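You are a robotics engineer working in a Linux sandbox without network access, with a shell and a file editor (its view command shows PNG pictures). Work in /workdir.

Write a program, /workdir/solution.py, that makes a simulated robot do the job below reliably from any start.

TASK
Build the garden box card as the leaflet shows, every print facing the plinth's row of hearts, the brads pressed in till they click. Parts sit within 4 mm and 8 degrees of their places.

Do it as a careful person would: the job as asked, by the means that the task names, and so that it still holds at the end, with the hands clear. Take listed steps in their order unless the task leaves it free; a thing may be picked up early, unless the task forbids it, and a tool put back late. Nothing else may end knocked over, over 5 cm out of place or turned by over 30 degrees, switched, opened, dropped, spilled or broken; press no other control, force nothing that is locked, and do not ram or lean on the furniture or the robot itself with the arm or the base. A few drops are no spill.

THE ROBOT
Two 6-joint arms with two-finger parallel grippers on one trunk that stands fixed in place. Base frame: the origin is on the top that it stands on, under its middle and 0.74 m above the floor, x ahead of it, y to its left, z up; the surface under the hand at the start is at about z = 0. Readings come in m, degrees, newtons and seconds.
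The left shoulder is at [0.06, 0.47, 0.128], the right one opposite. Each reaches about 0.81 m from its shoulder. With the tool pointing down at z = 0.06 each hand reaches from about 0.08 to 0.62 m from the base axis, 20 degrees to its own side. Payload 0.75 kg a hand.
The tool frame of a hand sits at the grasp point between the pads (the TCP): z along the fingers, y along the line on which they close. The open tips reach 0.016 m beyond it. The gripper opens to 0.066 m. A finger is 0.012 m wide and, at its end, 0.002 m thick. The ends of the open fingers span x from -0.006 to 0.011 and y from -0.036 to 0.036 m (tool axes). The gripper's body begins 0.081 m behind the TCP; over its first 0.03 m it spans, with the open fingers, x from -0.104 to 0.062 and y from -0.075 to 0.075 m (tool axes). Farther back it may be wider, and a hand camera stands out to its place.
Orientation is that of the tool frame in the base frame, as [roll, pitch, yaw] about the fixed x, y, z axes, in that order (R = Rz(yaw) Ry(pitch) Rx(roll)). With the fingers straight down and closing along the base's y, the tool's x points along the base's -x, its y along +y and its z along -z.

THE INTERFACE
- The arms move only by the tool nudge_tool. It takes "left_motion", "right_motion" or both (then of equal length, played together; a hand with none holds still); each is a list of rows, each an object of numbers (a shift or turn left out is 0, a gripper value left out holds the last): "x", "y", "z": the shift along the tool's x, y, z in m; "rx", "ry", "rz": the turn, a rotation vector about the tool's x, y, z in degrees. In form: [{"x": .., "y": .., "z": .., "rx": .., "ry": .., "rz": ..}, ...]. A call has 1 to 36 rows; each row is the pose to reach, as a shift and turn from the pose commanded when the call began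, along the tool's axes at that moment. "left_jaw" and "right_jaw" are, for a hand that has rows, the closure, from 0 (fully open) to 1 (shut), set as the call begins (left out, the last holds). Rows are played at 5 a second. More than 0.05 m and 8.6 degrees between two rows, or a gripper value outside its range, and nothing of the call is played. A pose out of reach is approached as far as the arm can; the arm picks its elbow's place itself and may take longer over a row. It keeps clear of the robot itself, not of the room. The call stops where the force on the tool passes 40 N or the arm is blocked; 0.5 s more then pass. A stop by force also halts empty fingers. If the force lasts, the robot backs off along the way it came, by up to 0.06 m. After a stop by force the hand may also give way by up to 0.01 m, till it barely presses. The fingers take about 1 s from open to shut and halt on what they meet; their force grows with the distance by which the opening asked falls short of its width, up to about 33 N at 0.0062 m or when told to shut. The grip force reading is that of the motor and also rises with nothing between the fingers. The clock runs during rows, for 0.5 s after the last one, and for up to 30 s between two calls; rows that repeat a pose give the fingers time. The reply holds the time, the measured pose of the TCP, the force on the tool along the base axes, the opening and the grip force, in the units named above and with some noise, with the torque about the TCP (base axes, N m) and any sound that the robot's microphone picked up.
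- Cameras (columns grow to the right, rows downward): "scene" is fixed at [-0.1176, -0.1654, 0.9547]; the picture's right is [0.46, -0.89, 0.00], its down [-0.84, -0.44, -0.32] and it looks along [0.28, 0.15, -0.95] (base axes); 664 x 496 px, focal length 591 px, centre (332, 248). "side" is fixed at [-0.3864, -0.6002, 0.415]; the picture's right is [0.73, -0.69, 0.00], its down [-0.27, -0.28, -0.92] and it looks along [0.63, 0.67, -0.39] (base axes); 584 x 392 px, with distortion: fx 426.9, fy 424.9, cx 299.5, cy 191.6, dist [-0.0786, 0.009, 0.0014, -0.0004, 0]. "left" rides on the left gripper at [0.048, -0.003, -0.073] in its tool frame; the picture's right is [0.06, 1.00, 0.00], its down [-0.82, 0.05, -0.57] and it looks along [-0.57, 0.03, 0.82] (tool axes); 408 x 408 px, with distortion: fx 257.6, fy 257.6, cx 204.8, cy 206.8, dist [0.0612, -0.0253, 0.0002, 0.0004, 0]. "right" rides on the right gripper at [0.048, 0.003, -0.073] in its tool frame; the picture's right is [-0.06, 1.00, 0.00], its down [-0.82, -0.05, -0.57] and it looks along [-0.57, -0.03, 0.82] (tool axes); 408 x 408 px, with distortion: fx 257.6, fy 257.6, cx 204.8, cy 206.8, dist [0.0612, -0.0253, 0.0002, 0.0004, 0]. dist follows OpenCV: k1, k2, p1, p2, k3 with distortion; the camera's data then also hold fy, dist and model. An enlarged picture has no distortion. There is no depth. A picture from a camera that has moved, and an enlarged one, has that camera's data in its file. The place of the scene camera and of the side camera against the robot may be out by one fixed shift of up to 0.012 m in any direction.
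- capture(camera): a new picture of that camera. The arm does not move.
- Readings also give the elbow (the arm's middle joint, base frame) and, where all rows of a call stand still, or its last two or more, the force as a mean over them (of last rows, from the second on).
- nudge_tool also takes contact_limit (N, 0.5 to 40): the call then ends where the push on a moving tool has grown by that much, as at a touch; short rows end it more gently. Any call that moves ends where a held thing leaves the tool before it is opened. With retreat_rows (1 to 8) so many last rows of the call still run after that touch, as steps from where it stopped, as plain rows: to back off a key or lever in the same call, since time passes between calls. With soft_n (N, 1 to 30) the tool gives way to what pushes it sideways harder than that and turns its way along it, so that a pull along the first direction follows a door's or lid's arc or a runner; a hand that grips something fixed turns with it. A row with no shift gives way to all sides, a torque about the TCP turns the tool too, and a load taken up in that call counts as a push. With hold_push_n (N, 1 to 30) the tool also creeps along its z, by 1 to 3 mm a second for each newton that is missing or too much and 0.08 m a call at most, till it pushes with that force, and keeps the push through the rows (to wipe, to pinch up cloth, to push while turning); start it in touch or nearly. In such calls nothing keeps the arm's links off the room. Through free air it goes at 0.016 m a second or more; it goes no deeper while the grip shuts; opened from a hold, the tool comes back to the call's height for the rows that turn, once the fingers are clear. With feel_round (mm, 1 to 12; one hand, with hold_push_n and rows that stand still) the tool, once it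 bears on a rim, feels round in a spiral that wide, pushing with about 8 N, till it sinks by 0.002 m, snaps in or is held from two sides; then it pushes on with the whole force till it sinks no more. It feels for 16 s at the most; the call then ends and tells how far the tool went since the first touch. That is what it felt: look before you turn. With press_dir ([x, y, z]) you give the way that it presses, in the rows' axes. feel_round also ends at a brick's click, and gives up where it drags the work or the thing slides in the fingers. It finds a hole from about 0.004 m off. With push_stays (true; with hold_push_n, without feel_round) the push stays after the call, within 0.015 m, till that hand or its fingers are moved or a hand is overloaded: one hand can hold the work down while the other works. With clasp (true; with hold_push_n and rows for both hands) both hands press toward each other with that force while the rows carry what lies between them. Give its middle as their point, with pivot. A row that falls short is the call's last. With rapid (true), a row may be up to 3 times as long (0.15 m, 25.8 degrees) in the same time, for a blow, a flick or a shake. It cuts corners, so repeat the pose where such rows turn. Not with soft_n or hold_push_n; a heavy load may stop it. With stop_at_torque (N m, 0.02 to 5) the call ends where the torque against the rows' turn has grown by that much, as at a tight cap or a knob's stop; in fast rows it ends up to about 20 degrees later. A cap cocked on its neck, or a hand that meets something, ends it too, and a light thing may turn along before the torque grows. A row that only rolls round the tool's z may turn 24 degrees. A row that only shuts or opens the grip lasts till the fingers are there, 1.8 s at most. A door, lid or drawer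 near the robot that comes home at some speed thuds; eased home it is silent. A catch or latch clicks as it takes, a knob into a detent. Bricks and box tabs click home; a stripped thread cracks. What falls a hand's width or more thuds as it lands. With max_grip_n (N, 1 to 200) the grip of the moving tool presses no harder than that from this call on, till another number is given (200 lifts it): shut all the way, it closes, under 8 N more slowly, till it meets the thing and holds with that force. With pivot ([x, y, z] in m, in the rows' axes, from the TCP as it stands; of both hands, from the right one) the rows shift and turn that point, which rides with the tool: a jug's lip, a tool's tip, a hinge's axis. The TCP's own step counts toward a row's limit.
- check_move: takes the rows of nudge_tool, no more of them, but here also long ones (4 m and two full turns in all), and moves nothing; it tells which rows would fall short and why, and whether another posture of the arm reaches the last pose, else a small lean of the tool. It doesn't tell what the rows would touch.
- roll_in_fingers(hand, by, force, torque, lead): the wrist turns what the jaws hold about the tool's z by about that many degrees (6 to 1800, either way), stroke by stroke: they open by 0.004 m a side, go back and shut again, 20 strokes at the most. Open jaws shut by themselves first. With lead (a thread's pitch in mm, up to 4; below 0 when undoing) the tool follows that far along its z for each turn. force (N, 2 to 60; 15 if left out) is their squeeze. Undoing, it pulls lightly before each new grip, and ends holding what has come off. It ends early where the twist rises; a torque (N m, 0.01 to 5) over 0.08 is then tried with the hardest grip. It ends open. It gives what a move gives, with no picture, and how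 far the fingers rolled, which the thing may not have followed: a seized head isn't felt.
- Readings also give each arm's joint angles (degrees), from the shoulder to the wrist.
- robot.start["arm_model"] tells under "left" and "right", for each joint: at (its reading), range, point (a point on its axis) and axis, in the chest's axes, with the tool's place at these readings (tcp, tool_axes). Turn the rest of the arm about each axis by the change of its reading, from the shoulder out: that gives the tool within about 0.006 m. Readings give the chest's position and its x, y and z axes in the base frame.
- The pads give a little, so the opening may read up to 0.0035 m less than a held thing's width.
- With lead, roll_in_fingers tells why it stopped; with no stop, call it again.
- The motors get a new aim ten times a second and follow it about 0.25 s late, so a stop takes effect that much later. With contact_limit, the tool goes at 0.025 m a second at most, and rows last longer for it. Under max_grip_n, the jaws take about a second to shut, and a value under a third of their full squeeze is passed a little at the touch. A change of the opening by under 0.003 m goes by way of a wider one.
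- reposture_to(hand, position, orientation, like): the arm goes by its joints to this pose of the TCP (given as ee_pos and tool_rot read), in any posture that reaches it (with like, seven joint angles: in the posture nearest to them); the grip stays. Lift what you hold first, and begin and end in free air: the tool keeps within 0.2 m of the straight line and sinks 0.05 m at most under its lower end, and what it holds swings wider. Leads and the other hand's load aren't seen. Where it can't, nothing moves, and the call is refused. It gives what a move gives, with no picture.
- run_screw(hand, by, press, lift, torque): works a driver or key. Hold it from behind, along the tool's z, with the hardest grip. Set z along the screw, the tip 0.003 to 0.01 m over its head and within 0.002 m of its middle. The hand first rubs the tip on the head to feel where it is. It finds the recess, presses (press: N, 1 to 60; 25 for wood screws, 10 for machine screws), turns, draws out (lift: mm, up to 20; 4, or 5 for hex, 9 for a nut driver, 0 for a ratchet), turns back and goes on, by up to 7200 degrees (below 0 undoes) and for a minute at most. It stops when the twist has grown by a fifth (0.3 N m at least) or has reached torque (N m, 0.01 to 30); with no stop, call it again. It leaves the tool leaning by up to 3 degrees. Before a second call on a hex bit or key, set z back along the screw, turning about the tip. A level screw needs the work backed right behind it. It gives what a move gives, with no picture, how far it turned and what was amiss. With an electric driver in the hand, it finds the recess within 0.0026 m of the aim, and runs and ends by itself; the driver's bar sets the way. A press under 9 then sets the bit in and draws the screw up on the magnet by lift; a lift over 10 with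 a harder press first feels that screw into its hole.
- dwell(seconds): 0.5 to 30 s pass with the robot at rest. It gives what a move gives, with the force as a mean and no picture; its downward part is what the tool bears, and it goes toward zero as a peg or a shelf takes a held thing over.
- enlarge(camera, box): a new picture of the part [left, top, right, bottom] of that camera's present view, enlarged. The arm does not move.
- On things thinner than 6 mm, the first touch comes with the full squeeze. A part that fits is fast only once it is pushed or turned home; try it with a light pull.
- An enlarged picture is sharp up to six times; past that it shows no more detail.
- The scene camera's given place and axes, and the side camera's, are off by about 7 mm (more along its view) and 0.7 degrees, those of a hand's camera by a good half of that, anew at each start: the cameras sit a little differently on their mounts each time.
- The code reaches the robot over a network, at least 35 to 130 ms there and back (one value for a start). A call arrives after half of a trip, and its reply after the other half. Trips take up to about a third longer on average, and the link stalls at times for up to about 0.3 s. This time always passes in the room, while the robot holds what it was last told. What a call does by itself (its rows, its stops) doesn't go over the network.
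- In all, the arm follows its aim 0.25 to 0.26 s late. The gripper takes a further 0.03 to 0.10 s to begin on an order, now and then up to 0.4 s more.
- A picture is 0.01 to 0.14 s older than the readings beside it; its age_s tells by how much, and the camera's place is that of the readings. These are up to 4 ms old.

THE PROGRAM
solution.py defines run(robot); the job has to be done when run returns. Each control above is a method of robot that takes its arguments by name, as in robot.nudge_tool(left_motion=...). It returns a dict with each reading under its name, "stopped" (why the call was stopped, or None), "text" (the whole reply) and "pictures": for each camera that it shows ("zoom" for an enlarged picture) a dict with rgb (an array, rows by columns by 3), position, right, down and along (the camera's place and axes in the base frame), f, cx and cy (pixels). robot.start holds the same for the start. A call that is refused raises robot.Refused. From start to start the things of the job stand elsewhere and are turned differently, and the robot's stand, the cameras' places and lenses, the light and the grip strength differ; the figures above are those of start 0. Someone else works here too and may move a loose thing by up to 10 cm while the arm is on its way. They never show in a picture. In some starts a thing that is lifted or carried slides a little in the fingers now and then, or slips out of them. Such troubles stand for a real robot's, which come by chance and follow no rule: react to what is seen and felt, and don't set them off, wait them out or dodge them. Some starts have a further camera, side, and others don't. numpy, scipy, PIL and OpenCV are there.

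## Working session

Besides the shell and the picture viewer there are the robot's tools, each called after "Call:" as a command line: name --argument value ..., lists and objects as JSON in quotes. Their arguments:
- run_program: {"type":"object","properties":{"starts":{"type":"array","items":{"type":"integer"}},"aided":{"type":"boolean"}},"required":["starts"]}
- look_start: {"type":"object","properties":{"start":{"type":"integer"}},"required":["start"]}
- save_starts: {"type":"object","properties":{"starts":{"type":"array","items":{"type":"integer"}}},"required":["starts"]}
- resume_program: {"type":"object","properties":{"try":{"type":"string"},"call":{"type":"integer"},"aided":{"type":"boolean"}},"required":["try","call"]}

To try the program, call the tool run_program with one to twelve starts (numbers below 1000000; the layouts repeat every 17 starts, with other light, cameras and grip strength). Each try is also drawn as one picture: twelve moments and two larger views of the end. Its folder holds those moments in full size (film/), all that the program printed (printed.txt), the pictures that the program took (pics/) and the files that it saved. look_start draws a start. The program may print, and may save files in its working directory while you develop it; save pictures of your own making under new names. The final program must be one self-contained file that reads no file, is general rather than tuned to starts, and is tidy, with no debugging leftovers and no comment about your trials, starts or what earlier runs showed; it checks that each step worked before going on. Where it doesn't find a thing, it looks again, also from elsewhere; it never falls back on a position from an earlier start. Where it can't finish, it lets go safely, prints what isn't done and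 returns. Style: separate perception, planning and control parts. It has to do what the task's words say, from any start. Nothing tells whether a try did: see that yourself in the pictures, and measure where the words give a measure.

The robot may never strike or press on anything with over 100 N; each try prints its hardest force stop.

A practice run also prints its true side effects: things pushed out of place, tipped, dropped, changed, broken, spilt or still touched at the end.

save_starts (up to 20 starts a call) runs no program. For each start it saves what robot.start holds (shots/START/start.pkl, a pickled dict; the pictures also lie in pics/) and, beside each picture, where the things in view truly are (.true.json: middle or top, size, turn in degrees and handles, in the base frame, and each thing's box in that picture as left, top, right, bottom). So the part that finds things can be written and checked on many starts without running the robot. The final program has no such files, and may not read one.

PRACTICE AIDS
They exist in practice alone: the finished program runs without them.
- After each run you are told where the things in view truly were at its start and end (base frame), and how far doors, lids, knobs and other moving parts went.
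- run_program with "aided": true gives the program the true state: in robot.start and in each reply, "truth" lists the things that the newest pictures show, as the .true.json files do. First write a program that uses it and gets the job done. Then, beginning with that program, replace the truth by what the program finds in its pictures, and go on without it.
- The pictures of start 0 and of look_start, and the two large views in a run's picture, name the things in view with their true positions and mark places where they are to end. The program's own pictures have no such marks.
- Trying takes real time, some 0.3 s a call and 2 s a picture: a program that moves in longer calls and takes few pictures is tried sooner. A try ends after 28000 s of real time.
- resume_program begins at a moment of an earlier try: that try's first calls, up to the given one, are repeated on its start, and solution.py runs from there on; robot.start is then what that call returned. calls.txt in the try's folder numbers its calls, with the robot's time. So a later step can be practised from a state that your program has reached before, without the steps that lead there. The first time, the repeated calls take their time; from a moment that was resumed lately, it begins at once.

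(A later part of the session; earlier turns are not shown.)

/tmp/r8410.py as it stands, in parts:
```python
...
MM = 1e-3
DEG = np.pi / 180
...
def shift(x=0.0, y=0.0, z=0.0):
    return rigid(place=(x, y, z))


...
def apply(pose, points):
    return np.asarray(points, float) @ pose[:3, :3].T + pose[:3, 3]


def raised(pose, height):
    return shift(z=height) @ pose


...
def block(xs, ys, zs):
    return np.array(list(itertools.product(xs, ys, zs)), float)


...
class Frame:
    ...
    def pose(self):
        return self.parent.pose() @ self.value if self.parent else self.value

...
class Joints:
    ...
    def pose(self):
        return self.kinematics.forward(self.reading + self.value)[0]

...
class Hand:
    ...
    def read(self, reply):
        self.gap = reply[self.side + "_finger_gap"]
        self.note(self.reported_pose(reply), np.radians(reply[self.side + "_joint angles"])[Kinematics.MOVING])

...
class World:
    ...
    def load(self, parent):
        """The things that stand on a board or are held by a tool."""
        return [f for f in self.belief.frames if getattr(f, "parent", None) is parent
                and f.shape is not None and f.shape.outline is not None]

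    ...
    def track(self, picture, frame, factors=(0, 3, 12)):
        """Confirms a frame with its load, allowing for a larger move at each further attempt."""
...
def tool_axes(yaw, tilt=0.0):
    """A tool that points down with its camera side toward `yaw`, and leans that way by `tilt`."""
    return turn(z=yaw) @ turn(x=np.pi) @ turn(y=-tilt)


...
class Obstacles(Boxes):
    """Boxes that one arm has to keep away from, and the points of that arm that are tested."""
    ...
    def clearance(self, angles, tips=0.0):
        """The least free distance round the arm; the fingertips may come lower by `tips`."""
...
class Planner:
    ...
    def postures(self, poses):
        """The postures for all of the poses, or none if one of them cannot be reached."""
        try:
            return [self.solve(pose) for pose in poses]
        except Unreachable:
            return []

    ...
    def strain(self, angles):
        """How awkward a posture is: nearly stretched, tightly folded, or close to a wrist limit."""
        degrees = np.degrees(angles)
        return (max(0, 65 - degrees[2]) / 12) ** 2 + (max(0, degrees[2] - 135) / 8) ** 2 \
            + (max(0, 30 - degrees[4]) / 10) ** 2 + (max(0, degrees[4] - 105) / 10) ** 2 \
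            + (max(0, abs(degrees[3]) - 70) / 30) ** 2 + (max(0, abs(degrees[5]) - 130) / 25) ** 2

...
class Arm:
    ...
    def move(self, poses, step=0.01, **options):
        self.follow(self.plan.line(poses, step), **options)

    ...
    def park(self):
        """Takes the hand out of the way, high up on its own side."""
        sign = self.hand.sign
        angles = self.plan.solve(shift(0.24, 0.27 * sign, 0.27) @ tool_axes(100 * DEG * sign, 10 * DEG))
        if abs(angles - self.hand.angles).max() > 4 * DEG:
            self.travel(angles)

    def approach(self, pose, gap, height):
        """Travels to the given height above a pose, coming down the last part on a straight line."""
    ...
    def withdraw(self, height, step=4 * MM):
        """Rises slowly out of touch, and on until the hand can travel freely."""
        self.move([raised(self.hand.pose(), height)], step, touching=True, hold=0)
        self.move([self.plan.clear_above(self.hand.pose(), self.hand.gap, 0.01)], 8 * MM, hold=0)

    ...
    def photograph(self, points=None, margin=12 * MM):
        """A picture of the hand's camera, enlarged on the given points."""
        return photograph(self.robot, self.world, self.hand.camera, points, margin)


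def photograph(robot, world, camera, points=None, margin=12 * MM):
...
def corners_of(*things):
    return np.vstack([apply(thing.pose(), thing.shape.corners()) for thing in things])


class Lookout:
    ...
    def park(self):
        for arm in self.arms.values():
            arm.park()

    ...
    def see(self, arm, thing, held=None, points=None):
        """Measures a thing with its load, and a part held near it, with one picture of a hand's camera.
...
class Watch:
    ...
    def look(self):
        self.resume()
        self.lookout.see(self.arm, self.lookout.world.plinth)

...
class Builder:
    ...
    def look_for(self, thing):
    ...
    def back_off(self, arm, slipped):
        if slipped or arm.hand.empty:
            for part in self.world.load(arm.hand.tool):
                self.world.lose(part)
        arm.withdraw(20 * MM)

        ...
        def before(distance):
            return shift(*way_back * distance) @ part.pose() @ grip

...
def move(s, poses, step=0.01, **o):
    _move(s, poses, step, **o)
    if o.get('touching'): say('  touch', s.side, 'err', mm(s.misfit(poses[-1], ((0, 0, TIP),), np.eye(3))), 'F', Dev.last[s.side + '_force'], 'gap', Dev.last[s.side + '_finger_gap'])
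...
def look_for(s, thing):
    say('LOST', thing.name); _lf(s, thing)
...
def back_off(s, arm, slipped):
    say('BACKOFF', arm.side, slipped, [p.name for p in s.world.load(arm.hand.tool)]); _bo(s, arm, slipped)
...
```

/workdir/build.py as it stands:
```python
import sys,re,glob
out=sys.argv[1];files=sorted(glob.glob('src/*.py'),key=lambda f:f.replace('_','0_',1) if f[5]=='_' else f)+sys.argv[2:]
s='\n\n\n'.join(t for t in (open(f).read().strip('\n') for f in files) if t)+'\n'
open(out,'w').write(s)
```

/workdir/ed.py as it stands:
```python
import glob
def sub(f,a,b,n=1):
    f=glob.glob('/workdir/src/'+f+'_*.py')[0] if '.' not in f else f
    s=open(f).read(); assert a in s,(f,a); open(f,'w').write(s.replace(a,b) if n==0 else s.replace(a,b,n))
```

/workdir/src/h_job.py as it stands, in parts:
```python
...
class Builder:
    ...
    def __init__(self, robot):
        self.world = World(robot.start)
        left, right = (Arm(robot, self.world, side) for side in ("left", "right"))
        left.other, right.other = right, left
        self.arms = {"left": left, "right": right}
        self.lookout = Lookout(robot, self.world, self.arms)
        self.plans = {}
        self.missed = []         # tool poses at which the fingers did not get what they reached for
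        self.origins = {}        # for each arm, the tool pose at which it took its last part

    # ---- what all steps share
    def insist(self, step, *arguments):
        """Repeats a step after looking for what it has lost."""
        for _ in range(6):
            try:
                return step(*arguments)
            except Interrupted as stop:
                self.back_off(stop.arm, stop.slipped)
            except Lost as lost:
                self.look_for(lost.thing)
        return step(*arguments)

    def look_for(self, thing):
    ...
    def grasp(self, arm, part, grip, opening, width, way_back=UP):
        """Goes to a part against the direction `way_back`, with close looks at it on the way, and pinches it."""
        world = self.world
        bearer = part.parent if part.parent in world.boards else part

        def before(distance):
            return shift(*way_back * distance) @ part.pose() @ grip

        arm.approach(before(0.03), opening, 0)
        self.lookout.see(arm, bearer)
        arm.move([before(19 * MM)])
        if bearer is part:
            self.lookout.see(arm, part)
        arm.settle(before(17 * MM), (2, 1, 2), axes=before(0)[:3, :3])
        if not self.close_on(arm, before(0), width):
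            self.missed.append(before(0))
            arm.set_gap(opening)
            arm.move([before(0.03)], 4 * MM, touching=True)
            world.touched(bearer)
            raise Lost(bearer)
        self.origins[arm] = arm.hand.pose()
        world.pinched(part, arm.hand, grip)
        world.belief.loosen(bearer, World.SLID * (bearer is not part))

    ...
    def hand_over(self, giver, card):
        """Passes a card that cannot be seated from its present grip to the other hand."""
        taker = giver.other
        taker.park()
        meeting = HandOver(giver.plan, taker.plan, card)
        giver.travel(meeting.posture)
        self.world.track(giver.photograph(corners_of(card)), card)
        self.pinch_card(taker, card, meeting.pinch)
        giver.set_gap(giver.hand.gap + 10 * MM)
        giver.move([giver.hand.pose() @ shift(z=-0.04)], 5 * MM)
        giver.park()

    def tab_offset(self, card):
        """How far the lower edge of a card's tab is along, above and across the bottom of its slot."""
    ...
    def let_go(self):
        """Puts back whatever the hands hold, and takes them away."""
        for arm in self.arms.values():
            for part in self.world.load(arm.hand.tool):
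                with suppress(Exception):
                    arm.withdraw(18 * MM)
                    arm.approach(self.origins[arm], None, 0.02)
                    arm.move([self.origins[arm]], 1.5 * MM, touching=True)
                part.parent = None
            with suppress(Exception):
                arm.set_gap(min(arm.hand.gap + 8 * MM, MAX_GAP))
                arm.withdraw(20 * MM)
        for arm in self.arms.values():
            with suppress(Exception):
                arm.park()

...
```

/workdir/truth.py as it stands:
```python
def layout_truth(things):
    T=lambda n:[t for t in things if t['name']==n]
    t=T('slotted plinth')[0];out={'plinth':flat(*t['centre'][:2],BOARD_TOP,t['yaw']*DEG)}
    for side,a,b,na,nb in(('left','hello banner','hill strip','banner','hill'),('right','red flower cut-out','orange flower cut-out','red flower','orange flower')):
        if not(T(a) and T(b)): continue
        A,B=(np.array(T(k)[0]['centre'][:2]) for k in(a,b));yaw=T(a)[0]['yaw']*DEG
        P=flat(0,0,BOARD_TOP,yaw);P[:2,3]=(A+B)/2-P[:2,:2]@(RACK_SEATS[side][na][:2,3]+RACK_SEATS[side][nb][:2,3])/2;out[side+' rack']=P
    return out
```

```bash
cd /workdir && cat > /tmp/e.py <<'EOF'
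from ed import sub
sub('h','''        """Repeats a step after looking for what it has lost."""
        for _ in range(6):
            try:
                return step(*arguments)
            except Interrupted as stop:
                self.back_off(stop.arm, stop.slipped)
            except Lost as lost:
                self.look_for(lost.thing)
        return step(*arguments)
''','''        """Repeats a step after backing off from what stopped it, or looking for what it has lost."""
        setback = None
        for _ in range(9):
            try:
                if isinstance(setback, Interrupted):
                    self.back_off(setback.arm, setback.slipped)
                elif setback:
                    self.look_for(setback.thing)
                return step(*arguments)
            except (Interrupted, Lost) as trouble:
                setback = trouble
        raise setback
''')
sub('h','''        arm.approach(before(0.03), opening, 0)
        self.lookout.see(arm, bearer)
        arm.move([before(19 * MM)])
        if bearer is part:
            self.lookout.see(arm, part)
''','''        def look():
            if bearer is part and width <= 2 * MM:     # a lone card shows only its edge, too little to insist on
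                world.track(arm.photograph(corners_of(part)), part, (0,))
            else:
                self.lookout.see(arm, bearer)

        arm.approach(before(0.03), opening, 0)
        look()
        arm.move([before(19 * MM)])
        if bearer is part:
            look()
''')
sub('h','''        self.origins[arm] = arm.hand.pose()
''','')
sub('h','''        self.origins = {}        # for each arm, the tool pose at which it took its last part
''','')
sub('h','''        giver.move([giver.hand.pose() @ shift(z=-0.04)], 5 * MM)
        giver.park()
''','''        giver.move([giver.hand.pose() @ shift(z=-0.04)], 5 * MM)
        self.world.track(giver.photograph(corners_of(card)), card, (0, 3))
        giver.park()
''')
sub('h','''        """Puts back whatever the hands hold, and takes them away."""
        for arm in self.arms.values():
            for part in self.world.load(arm.hand.tool):
                with suppress(Exception):
                    arm.withdraw(18 * MM)
                    arm.approach(self.origins[arm], None, 0.02)
                    arm.move([self.origins[arm]], 1.5 * MM, touching=True)
                part.parent = None
''','''        """Sets down whatever the hands hold, and takes them away."""
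        for arm in self.arms.values():
            for part in self.world.load(arm.hand.tool):
                with suppress(Exception):
                    arm.withdraw(18 * MM)
                    goal = resting_place(arm.plan, part)
                    arm.approach(goal, None, 0.02)
                    arm.move([goal], 1.5 * MM, touching=True)
                part.parent = None
''')
s=open('src/f4_rescue.py').read()
s+='''

def resting_place(planner, part):
    """A tool pose at which a held part just touches the table, as far from other things as can be."""
    obstacles, options = Obstacles(planner.world, planner.hand, alone=True), []
    for (x, y, _), yaw in itertools.product(block(np.arange(0.06, 0.34, 0.03), np.arange(-0.18, 0.2, 0.03), [0]),
                                            np.arange(4) * 90 * DEG):
        tool = shift(x, y) @ tool_axes(yaw)
        tool = raised(tool, 1 * MM - apply(tool, obstacles.points)[:, 2].min())
        options += [(obstacles.clearance(angles) - planner.strain(angles) * MM, tool)
                    for angles in planner.postures([raised(tool, 0.012)])]
    return max(options, key=lambda option: option[0])[1]
'''
open('src/f4_rescue.py','w').write(s)
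EOF
PYTHONPATH=. python3 /tmp/e.py && grep -n origins src/*; cat mk.sh; cat mock.py | head -70
```

```text
#!/bin/bash
# mk.sh [python snippet appended to the dev build]
printf '%s\n' "$1" > /tmp/extra.py
python3 build.py solution.py dev.py /tmp/extra.py && python3 -m py_compile solution.py
import sys,pickle,json,time,os,traceback
os.system('python3 build.py /tmp/s%d.py'%os.getpid());exec(compile(open('/tmp/s%d.py'%os.getpid()).read(),'/tmp/s%d.py'%os.getpid(),'exec'));exec(open('truth.py').read())
Slack.lead=lambda s,d:np.zeros(6);Slack.learn=lambda *a:None
class Mock:
    class Refused(Exception): pass
    def __init__(s,n):
        s.start=pickle.load(open(f'shots/{n}/start.pkl','rb'));s.k={h:Kinematics(s.start,h) for h in('left','right')}
        s.q={h:s.k[h].home.copy() for h in s.k};s.gap={h:.066 for h in s.k};s.t=0;s.calls=0;s.pics=0
        s.truth=layout_truth(json.load(open(f'shots/{n}/pics/000_scene.true.json'))['things'])
    def reply(s):
        r={'stopped':None,'text':'heard: snap','time_s':s.t};s.calls+=1
        for h in s.k:
            P=s.k[h].forward(s.q[h])[0];r[h+'_ee_pos']=P[:3,3];r[h+'_tool_rot']=Rotation.from_matrix(P[:3,:3]).as_euler('xyz',degrees=True)
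            r[h+'_joint angles']=np.insert(np.degrees(s.q[h]),2,0);r[h+'_finger_gap']=s.gap[h];r[h+'_force']=[0,0,0]
        return r
    def reposture_to(s,hand,position,orientation,like): s.q[hand]=np.radians(like)[Kinematics.MOVING];return s.reply()
    def nudge_tool(s,**kw):
        for h in s.k:
            if h+'_motion' not in kw: continue
            P=s.k[h].forward(s.q[h])[0];prev=np.eye(4);assert len(kw[h+'_motion'])<=36
            for r in kw[h+'_motion']:
                D=twist_pose(np.array([r[k] for k in('x','y','z','rx','ry','rz')])*np.repeat((1,DEG),3));d=pose_twist(inv(prev)@D);prev=D
                assert norm(d[:3])<.05 and norm(d[3:])<8.6*DEG
                for _ in range(4): s.q[h]=s.k[h].refine(P@D,s.q[h])
            s.t+=.6+.2*len(kw[h+'_motion'])
            if h+'_jaw' in kw:
                g=(1-kw[h+'_jaw'])*.066;s.gap[h]=g if g>0 else (.0515 if s.gap[h]>.05 else .039 if s.gap[h]>.035 else .0175 if s.gap[h]>.017 else .0016 if s.gap[h]>.001 else 0)
        return s.reply()
    def enlarge(s,camera,box):
        s.pics+=1;r=s.reply();r['pictures']={'zoom':dict(rgb=np.zeros((8,8,3),np.uint8),f=1,cx=0,cy=0)}
        if camera in s.k: C=s.k[camera].forward(s.q[camera])[0]@B.world.hands[camera].mount;r['pictures']['zoom'].update(right=C[:3,0],down=C[:3,1],along=C[:3,2],position=C[:3,3])
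        return r
def conf(s,p,things,*a,**k):
    for t in things:
        if t.parent is s.plinth and t.name in PLINTH_SEATS: t.value=at_height(t.value,0)
    return 1.
World.confirm=conf
def search(s,p,f,yaws):
    if f.name in R.truth: f.value=R.truth[f.name]
    return True
World.search=search
ci=card_plan
def card_plan(planner,card):
    s=ci(planner,card)
    if V: U=turn(x=90*DEG)@s.grip@shift(3*MM,0,TIP);print('   ',card.name,(U[:3,3]/MM).round(),'tilt',np.degrees(np.arcsin(U[0,2])).round(),'cam',np.sign(U[0,0]),'early',s.early)
    return s
def why(o,q):
    pose,links=o.links(o.hand,q);P=np.r_[apply(pose,o.points),links];out=abs(P@o.turns+o.shifts)-o.halves;D=norm(np.maximum(out,0),axis=2)+np.minimum(out.max(2),0);D[:,-7:]-=.04
    b,p=np.unravel_index(D.argmin(),D.shape);to=norm(P[:,None]-o.other_links,axis=2).min(1)
    return f'clear {o.clearance(q):.3f} box {b}/{len(D)} {(o.halves[b,0]*2e3).round()} at {P[p].round(3)} pt {p}/{len(P)} d {D.min():.3f} links {to[:-7].min():.3f} {to[-7:].min():.3f}'
r0=Planner.route
def rt(s,goal,gap,**k):
    try: return r0(s,goal,gap,**k)
    except Unreachable as e:
        o=Obstacles(s.world,s.hand,gap);print('  route',s.hand.side,e,'\n     start',why(o,s.hand.angles),'\n     goal',why(o,goal),[h.pose()[:3,3].round(3) for h in s.world.hands.values()]);raise
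Planner.route=rt
v0=Planner.views
def vw(s,t,*a):
    n=0
    for q in v0(s,t,*a):
        n+=1
        if V: e=(s.hand.pose(q)@s.hand.camera.value)[:3,3]-t;print('      view',s.hand.side,np.degrees(a[:2]).round(),'->',np.degrees([np.arctan2(e[1],e[0]),np.arcsin(e[2]/norm(e))]).round(),norm(e).round(2),np.degrees(q).round())
        yield q
    if n==0: print('      NO VIEW',s.hand.side,t.round(3),np.degrees(a[:2]).round())
Planner.views=vw
_bs=brad_spots
def brad_spots(world,picture):
    if not hasattr(R,'brads'):
        R.brads=[brad_at_rest(*p[:2],0,UPRIGHT,0) for p in _bs(world,Picture(R.start['pictures']['scene'],world.fixed_cameras['scene'])) if world.level_at(p)==0]
        R.brads+=[brad_at_rest(.3,-.33+.04*k,0,UPRIGHT,0) for k in range(3-len(R.brads))]
```

```bash
cd /workdir && for r in 013_start7 018_start7 022_start12 022_start7 023_start14 024_start33; do echo "## $r"; grep -E " == |left the tool" runs/$r/log.txt | grep -B1 -m1 "left the tool" | cut -c1-140; grep -B6 -m1 "left the tool" runs/$r/log.txt | cut -c1-130 | head -6; done; ls -d runs/0* | wc -l; grep -l "== brad 3" runs/0*/log.txt | wc -l; grep -l "== banner" runs/0*/log.txt | wc -l
```

```text
## 013_start7
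  28 == turning the plinth sim 55 real 76
  38 STOPPED stopped in row 1 (left hand): the held thing left the tool; the commanded pose is now the measured one
  28   state plinth [197.6 47.7 17.8] 141.8 left [-0.3 -0.   0.5  2.  -0.  -2.6] [-0.0 0.0 0.0 -0.0 -0.0 -0.0] right [-1.4 -0.6  1
  28   truth plinth [0.201, 0.049, 0.009] 141.0
  28 == turning the plinth sim 55 real 76
  31   see 17 left -> plinth OK pli613:0.89 rel [-1.4 -0.5 0.0 -0.1 0.0 -0.0] own [0.2 -0.0 -0.0 -0.0 0.0 0.0] 0.7s
  35   settle left 3 [-1.2 -1.1 3.7] -> [0.5 0.0 -1.0]
  36   touch left err [0.3 0.1 -0.1] F [-0.4, 1.8, 1.1] gap 0.042
## 018_start7
  32 == turning the plinth sim 74 real 94
  41 STOPPED stopped in row 4 (left hand): the held thing left the tool; the commanded pose is now the measured one
  32   truth plinth [0.201, 0.049, 0.009] 141.0
  32 == turning the plinth sim 74 real 94
  35   see 15 left -> plinth OK pli607:0.89 rel [0.5 0.1 0.0 -0.1 0.0 -0.0] own [-0.1 0.1 0.0 0.0 -0.0 -0.0] 0.5s
  37   see 16 left -> plinth OK pli478:0.90 rel [0.1 -0.0 -0.0 0.0 -0.0 -0.0] own [-0.1 -0.0 0.0 0.0 -0.0 -0.0] 0.4s
  39   settle left 2 [-2.6 0.6 7.5] -> [0.3 0.1 -0.4]
  40   touch left err [0.8 -0.0 0.7] F [0.1, 1.3, 2.1] gap 0.042
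## 022_start12
 189 == hill sim 304 real 343
 203 STOPPED stopped in row 9 (left hand): the held thing left the tool; the commanded pose is now the measured one
 194   see 63 left -> left rack OK lef70:0.74 ban52:1.00 mea45:0.96 hil54:0.98 lef61:1.00 rel [0.9 0.6 -0.1 -0.1 -0.1 -0.0] own [0
 195   settle left 0 [-0.3 -0.2 -1.8] -> [-0.3 -0.2 -1.8]
 196   settle left 0 [-0.3 -0.2 0.0] -> [-0.3 -0.2 0.0]
 198   gap left [0.0] [1.4] 20.9
 199   touch left err [-0.4 1.3 -0.9] F [-1.0, -0.2, -2.7] gap 0.0014
 202   see 64 right -> plinth OK pli573:0.96 sky143:0.68 sun187:0.88 tre162:0.77 clo173:0.94 rel [-0.2 0.1 0.9 0.0 0.0 -0.1] own [
## 022_start7
 461 == right wall sim 695 real 789
 485 STOPPED stopped in row 13 (left hand): the held thing left the tool; the commanded pose is now the measured one
    ~~~~~~~~~~~~^^
  File "solution.py", line 1888, in move_on
    raise Trouble("the " + self.part.name + " cannot be seen from any side")
<run_path>.Trouble: the right wall cannot be seen from any side

 483   touch left err [0.1 0.3 -0.5] F [-1.1, 5.0, -1.1] gap 0.0015
## 023_start14
 157 == cloud sim 272 real 413
 173 STOPPED stopped in row 13 (right hand): the held thing left the tool; the commanded pose is now the measured one
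 163   see 52 right -> right rack OK rig41:0.71 pin86:0.84 ora126:0.82 sun111:0.98 clo120:0.72 roo30:0.97 rel [-0.1 0.7 0.0 -0.0 0
 165   settle right 1 [-0.1 -1.8 -4.0] -> [0.7 0.1 0.0]
 166   settle right 0 [-0.2 -0.1 -1.0] -> [-0.2 -0.1 -1.0]
 168   gap right [0.0] [1.9] 29.8
 169   touch right err [-0.3 -0.5 -0.4] F [0.3, 0.3, -3.2] gap 0.0019
 172   see 53 left -> plinth OK pli673:0.79 sky169:0.89 tre162:0.82 rel [0.1 0.3 0.3 0.1 -0.0 0.0] own [0.0 -0.0 0.0 -0.0 0.0 -0.0
## 024_start33
 218 == pink flower sim 344 real 379
 233 STOPPED stopped in row 12 (right hand): the held thing left the tool; the commanded pose is now the measured one
 224   settle right 0 [-0.3 0.5 -0.9] -> [-0.3 0.5 -0.9]
 225   settle right 0 [0.5 0.1 -0.2] -> [0.5 0.1 -0.2]
 227   gap right [0.0] [1.5] 33.3
 228   touch right err [1.0 -1.6 0.2] F [-0.6, -0.6, -2.8] gap 0.0015
 231   gap left [66.0] [65.9] 0.2
 232   see 73 left -> plinth OK pli498:0.97 hil108:0.89 sky140:0.61 sun126:0.85 tre156:0.89 rel [-0.1 -0.1 -0.5 0.1 0.2 0.1] own [
73
15
34
```

```bash
cd /workdir && ./mk.sh "$(cat drill3.txt)
P_DROP={'card':.13,'sky':0,'left wall':0,'right wall':0,'roof':.3,'brad':.25}; LAST=None"
```

```text
(no output)
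```

Call:
run_program --starts '[48,44,34,35,38,39,40,42,43,45]' --aided true

```text
start 48: the program ran to its end; ended at 1749 s after 923 calls; force stops 0; side effects: none; picture: runs/026_start48/film.png
truly, at the start (base frame, m): slotted plinth middle [0.22, 0.065, 0.009], turned 14.0 degrees; sky panel middle [0.152, 0.264, 0.065], turned -88.0 degrees; tree cut-out middle [0.254, -0.255, 0.057], turned -90.0 degrees; cloud cut-out middle [0.254, -0.325, 0.058], turned -90.0 degrees; sun cut-out middle [0.254, -0.185, 0.062], turned -90.0 degrees; hill strip middle [0.112, 0.262, 0.038], turned -88.0 degrees; pink flower cut-out middle [0.2, -0.281, 0.041], turned -90.0 degrees; orange flower cut-out middle [0.2, -0.333, 0.044], turned -90.0 degrees; butterfly cut-out middle [0.2, -0.229, 0.047], turned -90.0 degrees; red flower cut-out middle [0.2, -0.177, 0.039], turned -90.0 degrees; meadow strip middle [0.07, 0.26, 0.028], turned -88.0 degrees; hello banner middle [0.028, 0.258, 0.022], turned -88.0 degrees; dotted side wall middle [0.196, 0.265, 0.071], turned -88.0 degrees; dotted side wall middle [0.237, 0.267, 0.071], turned -88.0 degrees; roof strip middle [0.114, -0.255, 0.03], turned -90.0 degrees; pink brad middle [0.295, -0.349, 0.009], turned 140.0 degrees
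truly, at the end (base frame, m): slotted plinth middle [0.189, 0.059, 0.009], turned -88.0 degrees; sky panel middle [0.244, 0.061, 0.063], turned -88.0 degrees; tree cut-out middle [0.22, 0.104, 0.055], turned -88.0 degrees; cloud cut-out middle [0.222, 0.06, 0.056], turned -88.0 degrees; sun cut-out middle [0.223, 0.016, 0.06], turned -88.0 degrees; hill strip middle [0.2, 0.059, 0.036], turned -88.0 degrees; pink flower cut-out middle [0.177, 0.109, 0.039], turned -88.0 degrees; orange flower cut-out middle [0.178, 0.075, 0.042], turned -88.0 degrees; butterfly cut-out middle [0.179, 0.041, 0.045], turned -88.0 degrees; red flower cut-out middle [0.18, 0.007, 0.037], turned -88.0 degrees; meadow strip middle [0.156, 0.058, 0.026], turned -88.0 degrees; hello banner middle [0.134, 0.057, 0.02], turned 92.0 degrees; dotted side wall middle [0.187, 0.133, 0.069], turned -178.0 degrees; dotted side wall middle [0.191, -0.015, 0.069], turned -178.0 degrees; roof strip middle [0.189, 0.059, 0.128], turned 91.0 degrees; pink brad middle [0.19, 0.014, 0.131], turned -70.0 degrees
recovered meadow
recovered banner
recovered brad 2
recovered brad 3
end 923 1749 2080

start 44: the program ran to its end; ended at 1808 s after 923 calls; force stops 1, the hardest at 42 N; side effects: none; picture: runs/026_start44/film.png
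truly, at the start (base frame, m): slotted plinth middle [0.218, -0.014, 0.009], turned 103.0 degrees; sky panel middle [0.156, 0.271, 0.065], turned -89.0 degrees; tree cut-out middle [0.254, -0.255, 0.057], turned -90.0 degrees; cloud cut-out middle [0.254, -0.325, 0.058], turned -90.0 degrees; sun cut-out middle [0.254, -0.185, 0.062], turned -90.0 degrees; hill strip middle [0.115, 0.271, 0.038], turned -89.0 degrees; pink flower cut-out middle [0.2, -0.281, 0.041], turned -90.0 degrees; orange flower cut-out middle [0.2, -0.333, 0.044], turned -90.0 degrees; butterfly cut-out middle [0.2, -0.229, 0.047], turned -90.0 degrees; red flower cut-out middle [0.2, -0.177, 0.039], turned -90.0 degrees; meadow strip middle [0.073, 0.27, 0.028], turned -89.0 degrees; hello banner middle [0.031, 0.269, 0.022], turned -89.0 degrees; dotted side wall middle [0.199, 0.272, 0.071], turned -89.0 degrees; dotted side wall middle [0.241, 0.273, 0.071], turned -89.0 degrees; roof strip middle [0.114, -0.255, 0.03], turned -90.0 degrees; pink brad middle [0.122, -0.111, 0.009], turned 25.0 degrees
truly, at the end (base frame, m): slotted plinth middle [0.212, 0.056, 0.009], turned -92.0 degrees; sky panel middle [0.267, 0.054, 0.063], turned -93.0 degrees; tree cut-out middle [0.247, 0.099, 0.055], turned -92.0 degrees; cloud cut-out middle [0.245, 0.055, 0.056], turned -93.0 degrees; sun cut-out middle [0.243, 0.011, 0.06], turned -92.0 degrees; hill strip middle [0.223, 0.056, 0.036], turned -92.0 degrees; pink flower cut-out middle [0.203, 0.108, 0.039], turned -92.0 degrees; orange flower cut-out middle [0.202, 0.073, 0.042], turned -92.0 degrees; butterfly cut-out middle [0.2, 0.04, 0.045], turned -93.0 degrees; red flower cut-out middle [0.199, 0.006, 0.037], turned -92.0 degrees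; meadow strip middle [0.179, 0.058, 0.026], turned -92.0 degrees; hello banner middle [0.157, 0.059, 0.02], turned -92.0 degrees; dotted side wall middle [0.215, 0.13, 0.069], turned 177.0 degrees; dotted side wall middle [0.209, -0.018, 0.069], turned 177.0 degrees; roof strip middle [0.213, 0.057, 0.128], turned -93.0 degrees; pink brad middle [0.215, 0.102, 0.131], turned -3.0 degrees
recovered red flower
recovered banner
recovered roof
recovered brad 2
end 923 1808 2078

start 34: the program ran to its end; ended at 1646 s after 945 calls; force stops 0; side effects: none; picture: runs/026_start34/film.png
truly, at the start (base frame, m): slotted plinth middle [0.22, 0.023, 0.009], turned -174.0 degrees; sky panel middle [0.158, 0.27, 0.065], turned -92.0 degrees; tree cut-out middle [0.246, -0.258, 0.057], turned -87.0 degrees; cloud cut-out middle [0.249, -0.328, 0.058], turned -87.0 degrees; sun cut-out middle [0.242, -0.188, 0.062], turned -87.0 degrees; hill strip middle [0.118, 0.271, 0.038], turned -92.0 degrees; pink flower cut-out middle [0.193, -0.287, 0.041], turned -87.0 degrees; orange flower cut-out middle [0.195, -0.339, 0.044], turned -87.0 degrees; butterfly cut-out middle [0.191, -0.235, 0.047], turned -87.0 degrees; red flower cut-out middle [0.188, -0.183, 0.039], turned -87.0 degrees; meadow strip middle [0.076, 0.273, 0.028], turned -92.0 degrees; hello banner middle [0.034, 0.274, 0.022], turned -92.0 degrees; dotted side wall middle [0.201, 0.268, 0.071], turned -92.0 degrees; dotted side wall middle [0.243, 0.266, 0.071], turned -92.0 degrees; roof strip middle [0.106, -0.265, 0.03], turned -87.0 degrees; pink brad middle [0.049, 0.119, 0.009], turned -52.0 degrees
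truly, at the end (base frame, m): slotted plinth middle [0.196, 0.057, 0.009], turned -89.0 degrees; sky panel middle [0.251, 0.058, 0.063], turned -89.0 degrees; tree cut-out middle [0.226, 0.102, 0.055], turned -89.0 degrees; cloud cut-out middle [0.229, 0.057, 0.056], turned -89.0 degrees; sun cut-out middle [0.227, 0.013, 0.06], turned -89.0 degrees; hill strip middle [0.207, 0.057, 0.036], turned -89.0 degrees; pink flower cut-out middle [0.184, 0.108, 0.039], turned -89.0 degrees; orange flower cut-out middle [0.184, 0.074, 0.042], turned -89.0 degrees; butterfly cut-out middle [0.185, 0.04, 0.045], turned -89.0 degrees; red flower cut-out middle [0.185, 0.006, 0.037], turned -90.0 degrees; meadow strip middle [0.163, 0.057, 0.026], turned -89.0 degrees; hello banner middle [0.141, 0.057, 0.02], turned -89.0 degrees; dotted side wall middle [0.194, 0.131, 0.069], turned -179.0 degrees; dotted side wall middle [0.197, -0.017, 0.069], turned -179.0 degrees; roof strip middle [0.195, 0.058, 0.128], turned -89.0 degrees; pink brad middle [0.194, 0.103, 0.131], turned -173.0 degrees
recovered hill
recovered red flower
recovered roof
recovered brad 1
recovered brad 3
end 945 1646 1994

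start 35: the program ran to its end; ended at 995 s after 616 calls; force stops 0; side effects: none; picture: runs/026_start35/film.png
truly, at the start (base frame, m): slotted plinth middle [0.2, 0.042, 0.009], turned 38.0 degrees; sky panel middle [0.159, 0.256, 0.065], turned -86.0 degrees; tree cut-out middle [0.248, -0.257, 0.057], turned -87.0 degrees; cloud cut-out middle [0.251, -0.326, 0.058], turned -87.0 degrees; sun cut-out middle [0.245, -0.187, 0.062], turned -87.0 degrees; hill strip middle [0.118, 0.253, 0.038], turned -86.0 degrees; pink flower cut-out middle [0.195, -0.285, 0.041], turned -87.0 degrees; orange flower cut-out middle [0.198, -0.337, 0.044], turned -87.0 degrees; butterfly cut-out middle [0.193, -0.233, 0.047], turned -87.0 degrees; red flower cut-out middle [0.19, -0.181, 0.039], turned -87.0 degrees; meadow strip middle [0.076, 0.25, 0.028], turned -86.0 degrees; hello banner middle [0.034, 0.247, 0.022], turned -86.0 degrees; dotted side wall middle [0.202, 0.259, 0.071], turned -86.0 degrees; dotted side wall middle [0.244, 0.262, 0.071], turned -86.0 degrees; roof strip middle [0.108, -0.263, 0.03], turned -87.0 degrees; pink brad middle [0.25, -0.413, 0.009], turned -30.0 degrees
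truly, at the end (base frame, m): slotted plinth middle [0.19, 0.058, 0.009], turned -90.0 degrees; sky panel middle [0.245, 0.058, 0.063], turned -90.0 degrees; tree cut-out middle [0.221, 0.102, 0.055], turned -90.0 degrees; cloud cut-out middle [0.223, 0.058, 0.056], turned -89.0 degrees; sun cut-out middle [0.223, 0.014, 0.06], turned -90.0 degrees; hill strip middle [0.201, 0.058, 0.036], turned -90.0 degrees; pink flower cut-out middle [0.179, 0.108, 0.039], turned -90.0 degrees; orange flower cut-out middle [0.179, 0.075, 0.042], turned -90.0 degrees; butterfly cut-out middle [0.179, 0.041, 0.045], turned -90.0 degrees; red flower cut-out middle [0.18, 0.007, 0.037], turned -90.0 degrees; meadow strip middle [0.157, 0.058, 0.026], turned -90.0 degrees; hello banner middle [0.135, 0.058, 0.02], turned -90.0 degrees; dotted side wall middle [0.189, 0.132, 0.069], turned -180.0 degrees; dotted side wall middle [0.19, -0.016, 0.069], turned -180.0 degrees; roof strip middle [0.189, 0.058, 0.128], turned -89.0 degrees; pink brad middle [0.189, 0.058, 0.131], turned 121.0 degrees
end 616 995 1231

start 38: the program ran to its end; ended at 2131 s after 1071 calls; force stops 0; side effects: none; picture: runs/026_start38/film.png
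truly, at the start (base frame, m): slotted plinth middle [0.215, 0.03, 0.009], turned 74.0 degrees; sky panel middle [0.167, 0.272, 0.065], turned -87.0 degrees; tree cut-out middle [0.254, -0.257, 0.057], turned -90.0 degrees; cloud cut-out middle [0.254, -0.327, 0.058], turned -90.0 degrees; sun cut-out middle [0.253, -0.187, 0.062], turned -90.0 degrees; hill strip middle [0.126, 0.27, 0.038], turned -87.0 degrees; pink flower cut-out middle [0.2, -0.283, 0.041], turned -90.0 degrees; orange flower cut-out middle [0.2, -0.335, 0.044], turned -90.0 degrees; butterfly cut-out middle [0.199, -0.231, 0.047], turned -90.0 degrees; red flower cut-out middle [0.199, -0.179, 0.039], turned -90.0 degrees; meadow strip middle [0.084, 0.268, 0.028], turned -87.0 degrees; hello banner middle [0.042, 0.266, 0.022], turned -87.0 degrees; dotted side wall middle [0.21, 0.274, 0.071], turned -87.0 degrees; dotted side wall middle [0.252, 0.276, 0.071], turned -87.0 degrees; roof strip middle [0.114, -0.258, 0.03], turned -90.0 degrees; pink brad middle [-0.003, 0.138, 0.009], turned -119.0 degrees
truly, at the end (base frame, m): slotted plinth middle [0.179, 0.054, 0.009], turned -91.0 degrees; sky panel middle [0.237, 0.054, 0.063], turned -91.0 degrees; tree cut-out middle [0.213, 0.097, 0.055], turned -91.0 degrees; cloud cut-out middle [0.212, 0.053, 0.056], turned -91.0 degrees; sun cut-out middle [0.214, 0.009, 0.06], turned -91.0 degrees; hill strip middle [0.19, 0.054, 0.036], turned -91.0 degrees; pink flower cut-out middle [0.207, -0.004, 0.052], turned -89.0 degrees; orange flower cut-out middle [0.169, 0.071, 0.042], turned -90.0 degrees; butterfly cut-out middle [0.168, 0.037, 0.045], turned -91.0 degrees; red flower cut-out middle [0.168, 0.003, 0.037], turned -90.0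 degrees; meadow strip middle [0.146, 0.054, 0.026], turned -91.0 degrees; hello banner middle [0.124, 0.055, 0.02], turned -91.0 degrees; dotted side wall middle [0.181, 0.128, 0.069], turned 180.0 degrees; dotted side wall middle [0.179, -0.02, 0.069], turned 179.0 degrees; roof strip middle [0.18, 0.054, 0.128], turned 89.0 degrees; pink brad middle [0.181, 0.099, 0.131], turned -150.0 degrees
NOT recovered pink flower the pink flower cannot be found
recovered butterfly
recovered red flower
recovered roof
recovered brad 2
FAILED checking the card out of place: pink flower
FAILED checking the card Trouble('out of place: pink flower')
end 1071 2131 2480

start 39: the program ran to its end; ended at 995 s after 612 calls; force stops 0; side effects: none; picture: runs/026_start39/film.png
truly, at the start (base frame, m): slotted plinth middle [0.149, 0.048, 0.009], turned -74.0 degrees; sky panel middle [0.17, 0.265, 0.065], turned -90.0 degrees; tree cut-out middle [0.244, -0.263, 0.057], turned -89.0 degrees; cloud cut-out middle [0.245, -0.333, 0.058], turned -89.0 degrees; sun cut-out middle [0.243, -0.193, 0.062], turned -89.0 degrees; hill strip middle [0.129, 0.265, 0.038], turned -90.0 degrees; pink flower cut-out middle [0.191, -0.29, 0.041], turned -89.0 degrees; orange flower cut-out middle [0.192, -0.342, 0.044], turned -89.0 degrees; butterfly cut-out middle [0.19, -0.238, 0.047], turned -89.0 degrees; red flower cut-out middle [0.189, -0.186, 0.039], turned -89.0 degrees; meadow strip middle [0.087, 0.265, 0.028], turned -90.0 degrees; hello banner middle [0.045, 0.265, 0.022], turned -90.0 degrees; dotted side wall middle [0.213, 0.265, 0.071], turned -90.0 degrees; dotted side wall middle [0.255, 0.265, 0.071], turned -90.0 degrees; roof strip middle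 [0.104, -0.265, 0.03], turned -89.0 degrees; pink brad middle [0.298, -0.195, 0.009], turned -168.0 degrees
truly, at the end (base frame, m): slotted plinth middle [0.179, 0.064, 0.009], turned -92.0 degrees; sky panel middle [0.236, 0.062, 0.063], turned -92.0 degrees; tree cut-out middle [0.216, 0.107, 0.055], turned -92.0 degrees; cloud cut-out middle [0.214, 0.063, 0.056], turned -92.0 degrees; sun cut-out middle [0.211, 0.018, 0.06], turned -92.0 degrees; hill strip middle [0.189, 0.063, 0.036], turned -92.0 degrees; pink flower cut-out middle [0.168, 0.114, 0.039], turned -91.0 degrees; orange flower cut-out middle [0.169, 0.081, 0.042], turned -92.0 degrees; butterfly cut-out middle [0.168, 0.047, 0.045], turned -92.0 degrees; red flower cut-out middle [0.167, 0.013, 0.037], turned -92.0 degrees; meadow strip middle [0.146, 0.065, 0.026], turned -92.0 degrees; hello banner middle [0.124, 0.066, 0.02], turned -91.0 degrees; dotted side wall middle [0.181, 0.14, 0.069], turned 178.0 degrees; dotted side wall middle [0.177, -0.013, 0.069], turned 178.0 degrees; roof strip middle [0.187, 0.06, 0.092], turned -94.0 degrees; pink brad middle [0.298, -0.195, 0.009], turned -168.0 degrees
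recovered butterfly
NOT recovered roof no grip on the roof suits both its place and its seat
FAILED roof Unreachable('no grip on the roof suits both its place and its seat')
end 612 994 1254

start 40: the program ran to its end; ended at 1346 s after 768 calls; force stops 0; side effects: none; picture: runs/026_start40/film.png
truly, at the start (base frame, m): slotted plinth middle [0.169, 0.024, 0.009], turned -72.0 degrees; sky panel middle [0.17, 0.259, 0.065], turned -89.0 degrees; tree cut-out middle [0.25, -0.256, 0.057], turned -85.0 degrees; cloud cut-out middle [0.256, -0.326, 0.058], turned -85.0 degrees; sun cut-out middle [0.244, -0.186, 0.062], turned -85.0 degrees; hill strip middle [0.13, 0.258, 0.038], turned -89.0 degrees; pink flower cut-out middle [0.198, -0.286, 0.041], turned -85.0 degrees; orange flower cut-out middle [0.203, -0.338, 0.044], turned -85.0 degrees; butterfly cut-out middle [0.194, -0.234, 0.047], turned -85.0 degrees; red flower cut-out middle [0.19, -0.182, 0.039], turned -85.0 degrees; meadow strip middle [0.088, 0.257, 0.028], turned -89.0 degrees; hello banner middle [0.046, 0.257, 0.022], turned -89.0 degrees; dotted side wall middle [0.214, 0.259, 0.071], turned -89.0 degrees; dotted side wall middle [0.256, 0.26, 0.071], turned -89.0 degrees; roof strip middle [0.111, -0.267, 0.03], turned -85.0 degrees; pink brad middle [0.293, -0.293, 0.009], turned -11.0 degrees
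truly, at the end (base frame, m): slotted plinth middle [0.19, 0.057, 0.009], turned -89.0 degrees; sky panel middle [0.245, 0.058, 0.063], turned -89.0 degrees; tree cut-out middle [0.22, 0.101, 0.055], turned -89.0 degrees; cloud cut-out middle [0.223, 0.057, 0.056], turned -89.0 degrees; sun cut-out middle [0.183, -0.136, 0.001], turned -86.0 degrees; hill strip middle [0.201, 0.057, 0.036], turned -89.0 degrees; pink flower cut-out middle [0.178, 0.107, 0.039], turned -89.0 degrees; orange flower cut-out middle [0.178, 0.073, 0.042], turned -89.0 degrees; butterfly cut-out middle [0.179, 0.039, 0.045], turned -89.0 degrees; red flower cut-out middle [0.18, 0.005, 0.037], turned -89.0 degrees; meadow strip middle [0.157, 0.056, 0.026], turned -89.0 degrees; hello banner middle [0.135, 0.056, 0.02], turned -89.0 degrees; dotted side wall middle [0.188, 0.133, 0.069], turned -179.0 degrees; dotted side wall middle [0.191, -0.016, 0.069], turned -179.0 degrees; roof strip middle [0.189, 0.06, 0.128], turned 91.0 degrees; pink brad middle [0.19, 0.015, 0.131], turned 80.0 degrees
NOT recovered sun something is in the way at the goal
recovered brad 1
recovered brad 3
FAILED checking the card out of place: sun
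FAILED checking the card Trouble('out of place: sun')
end 768 1346 1660

start 42: the program ran to its end; ended at 1196 s after 686 calls; force stops 0; side effects: none; picture: runs/026_start42/film.png
truly, at the start (base frame, m): slotted plinth middle [0.196, 0.044, 0.009], turned -152.0 degrees; sky panel middle [0.17, 0.265, 0.065], turned -90.0 degrees; tree cut-out middle [0.254, -0.255, 0.057], turned -90.0 degrees; cloud cut-out middle [0.254, -0.325, 0.058], turned -90.0 degrees; sun cut-out middle [0.254, -0.185, 0.062], turned -90.0 degrees; hill strip middle [0.129, 0.265, 0.038], turned -90.0 degrees; pink flower cut-out middle [0.2, -0.281, 0.041], turned -90.0 degrees; orange flower cut-out middle [0.2, -0.333, 0.044], turned -90.0 degrees; butterfly cut-out middle [0.2, -0.229, 0.047], turned -90.0 degrees; red flower cut-out middle [0.2, -0.177, 0.039], turned -90.0 degrees; meadow strip middle [0.087, 0.265, 0.028], turned -90.0 degrees; hello banner middle [0.045, 0.265, 0.022], turned -90.0 degrees; dotted side wall middle [0.213, 0.265, 0.071], turned -90.0 degrees; dotted side wall middle [0.255, 0.265, 0.071], turned -90.0 degrees; roof strip middle [0.114, -0.255, 0.03], turned -90.0 degrees; pink brad middle [-0.022, -0.175, 0.009], turned -68.0 degrees
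truly, at the end (base frame, m): slotted plinth middle [0.186, 0.058, 0.009], turned -91.0 degrees; sky panel middle [0.243, 0.056, 0.063], turned -91.0 degrees; tree cut-out middle [0.22, 0.101, 0.055], turned -92.0 degrees; cloud cut-out middle [0.218, 0.057, 0.056], turned -91.0 degrees; sun cut-out middle [0.22, 0.013, 0.06], turned -91.0 degrees; hill strip middle [0.196, 0.057, 0.036], turned -91.0 degrees; pink flower cut-out middle [0.176, 0.109, 0.039], turned -91.0 degrees; orange flower cut-out middle [0.175, 0.075, 0.042], turned -91.0 degrees; butterfly cut-out middle [0.174, 0.041, 0.045], turned -91.0 degrees; red flower cut-out middle [0.173, 0.007, 0.037], turned -91.0 degrees; meadow strip middle [0.153, 0.059, 0.026], turned -91.0 degrees; hello banner middle [0.13, 0.059, 0.02], turned -91.0 degrees; dotted side wall middle [0.188, 0.132, 0.069], turned 179.0 degrees; dotted side wall middle [0.184, -0.016, 0.069], turned 179.0 degrees; roof strip middle [0.187, 0.057, 0.128], turned 89.0 degrees; pink brad middle [0.187, 0.057, 0.131], turned -175.0 degrees
end 686 1196 1463

start 43: the program ran to its end; ended at 1391 s after 814 calls; force stops 0; side effects: none; picture: runs/026_start43/film.png
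truly, at the start (base frame, m): slotted plinth middle [0.222, 0.046, 0.009], turned -171.0 degrees; sky panel middle [0.15, 0.261, 0.065], turned -89.0 degrees; tree cut-out middle [0.254, -0.255, 0.057], turned -90.0 degrees; cloud cut-out middle [0.254, -0.325, 0.058], turned -90.0 degrees; sun cut-out middle [0.254, -0.185, 0.062], turned -90.0 degrees; hill strip middle [0.11, 0.26, 0.038], turned -89.0 degrees; pink flower cut-out middle [0.2, -0.281, 0.041], turned -90.0 degrees; orange flower cut-out middle [0.2, -0.333, 0.044], turned -90.0 degrees; butterfly cut-out middle [0.2, -0.229, 0.047], turned -90.0 degrees; red flower cut-out middle [0.2, -0.177, 0.039], turned -90.0 degrees; meadow strip middle [0.068, 0.259, 0.028], turned -89.0 degrees; hello banner middle [0.026, 0.258, 0.022], turned -89.0 degrees; dotted side wall middle [0.194, 0.262, 0.071], turned -89.0 degrees; dotted side wall middle [0.236, 0.263, 0.071], turned -89.0 degrees; roof strip middle [0.114, -0.255, 0.03], turned -90.0 degrees; pink brad middle [0.308, -0.121, 0.009], turned 56.0 degrees
truly, at the end (base frame, m): slotted plinth middle [0.187, 0.055, 0.009], turned -90.0 degrees; sky panel middle [0.244, 0.055, 0.063], turned -90.0 degrees; tree cut-out middle [0.218, 0.099, 0.055], turned -90.0 degrees; cloud cut-out middle [0.22, 0.055, 0.056], turned -90.0 degrees; sun cut-out middle [0.22, 0.011, 0.06], turned -90.0 degrees; hill strip middle [0.198, 0.055, 0.036], turned -90.0 degrees; pink flower cut-out middle [0.176, 0.106, 0.039], turned -90.0 degrees; orange flower cut-out middle [0.176, 0.072, 0.042], turned -90.0 degrees; butterfly cut-out middle [0.176, 0.038, 0.045], turned -90.0 degrees; red flower cut-out middle [0.176, 0.004, 0.037], turned -90.0 degrees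; meadow strip middle [0.154, 0.055, 0.026], turned -90.0 degrees; hello banner middle [0.132, 0.055, 0.02], turned -90.0 degrees; dotted side wall middle [0.187, 0.129, 0.069], turned -180.0 degrees; dotted side wall middle [0.187, -0.019, 0.069], turned -180.0 degrees; roof strip middle [0.187, 0.054, 0.128], turned 90.0 degrees; pink brad middle [0.187, 0.099, 0.131], turned 101.0 degrees
recovered red flower
recovered brad 1
end 814 1391 1684

start 45: the program ran to its end; ended at 1299 s after 679 calls; force stops 1, the hardest at 50 N; side effects: none; picture: runs/026_start45/film.png
truly, at the start (base frame, m): slotted plinth middle [0.212, 0.033, 0.009], turned 144.0 degrees; sky panel middle [0.168, 0.271, 0.065], turned -87.0 degrees; tree cut-out middle [0.256, -0.26, 0.057], turned -88.0 degrees; cloud cut-out middle [0.259, -0.33, 0.058], turned -88.0 degrees; sun cut-out middle [0.254, -0.19, 0.062], turned -88.0 degrees; hill strip middle [0.128, 0.269, 0.038], turned -87.0 degrees; pink flower cut-out middle [0.203, -0.288, 0.041], turned -88.0 degrees; orange flower cut-out middle [0.205, -0.34, 0.044], turned -88.0 degrees; butterfly cut-out middle [0.201, -0.236, 0.047], turned -88.0 degrees; red flower cut-out middle [0.2, -0.184, 0.039], turned -88.0 degrees; meadow strip middle [0.086, 0.266, 0.028], turned -87.0 degrees; hello banner middle [0.044, 0.264, 0.022], turned -87.0 degrees; dotted side wall middle [0.212, 0.274, 0.071], turned -87.0 degrees; dotted side wall middle [0.254, 0.276, 0.071], turned -87.0 degrees; roof strip middle [0.116, -0.265, 0.03], turned -88.0 degrees; pink brad middle [0.315, -0.163, 0.009], turned 114.0 degrees
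truly, at the end (base frame, m): slotted plinth middle [0.193, 0.06, 0.009], turned -90.0 degrees; sky panel middle [0.248, 0.06, 0.063], turned -90.0 degrees; tree cut-out middle [0.226, 0.104, 0.055], turned -90.0 degrees; cloud cut-out middle [0.226, 0.06, 0.056], turned -90.0 degrees; sun cut-out middle [0.226, 0.016, 0.06], turned -90.0 degrees; hill strip middle [0.204, 0.061, 0.036], turned -90.0 degrees; pink flower cut-out middle [0.182, 0.111, 0.039], turned -90.0 degrees; orange flower cut-out middle [0.246, -0.198, 0.032], turned -93.0 degrees; butterfly cut-out middle [0.182, 0.043, 0.045], turned -90.0 degrees; red flower cut-out middle [0.182, 0.009, 0.037], turned -90.0 degrees; meadow strip middle [0.16, 0.061, 0.026], turned -90.0 degrees; hello banner middle [0.138, 0.061, 0.02], turned -90.0 degrees; dotted side wall middle [0.192, 0.135, 0.069], turned 180.0 degrees; dotted side wall middle [0.192, -0.011, 0.069], turned 180.0 degrees; roof strip middle [0.186, -0.094, 0.012], turned 30.0 degrees; pink brad middle [0.315, -0.163, 0.009], turned 114.0 degrees
NOT recovered orange flower something is in the way at the goal
recovered meadow
NOT recovered roof no grip on the roof suits both its place and its seat
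FAILED roof Unreachable('no grip on the roof suits both its place and its seat')
end 679 1299 1594
```

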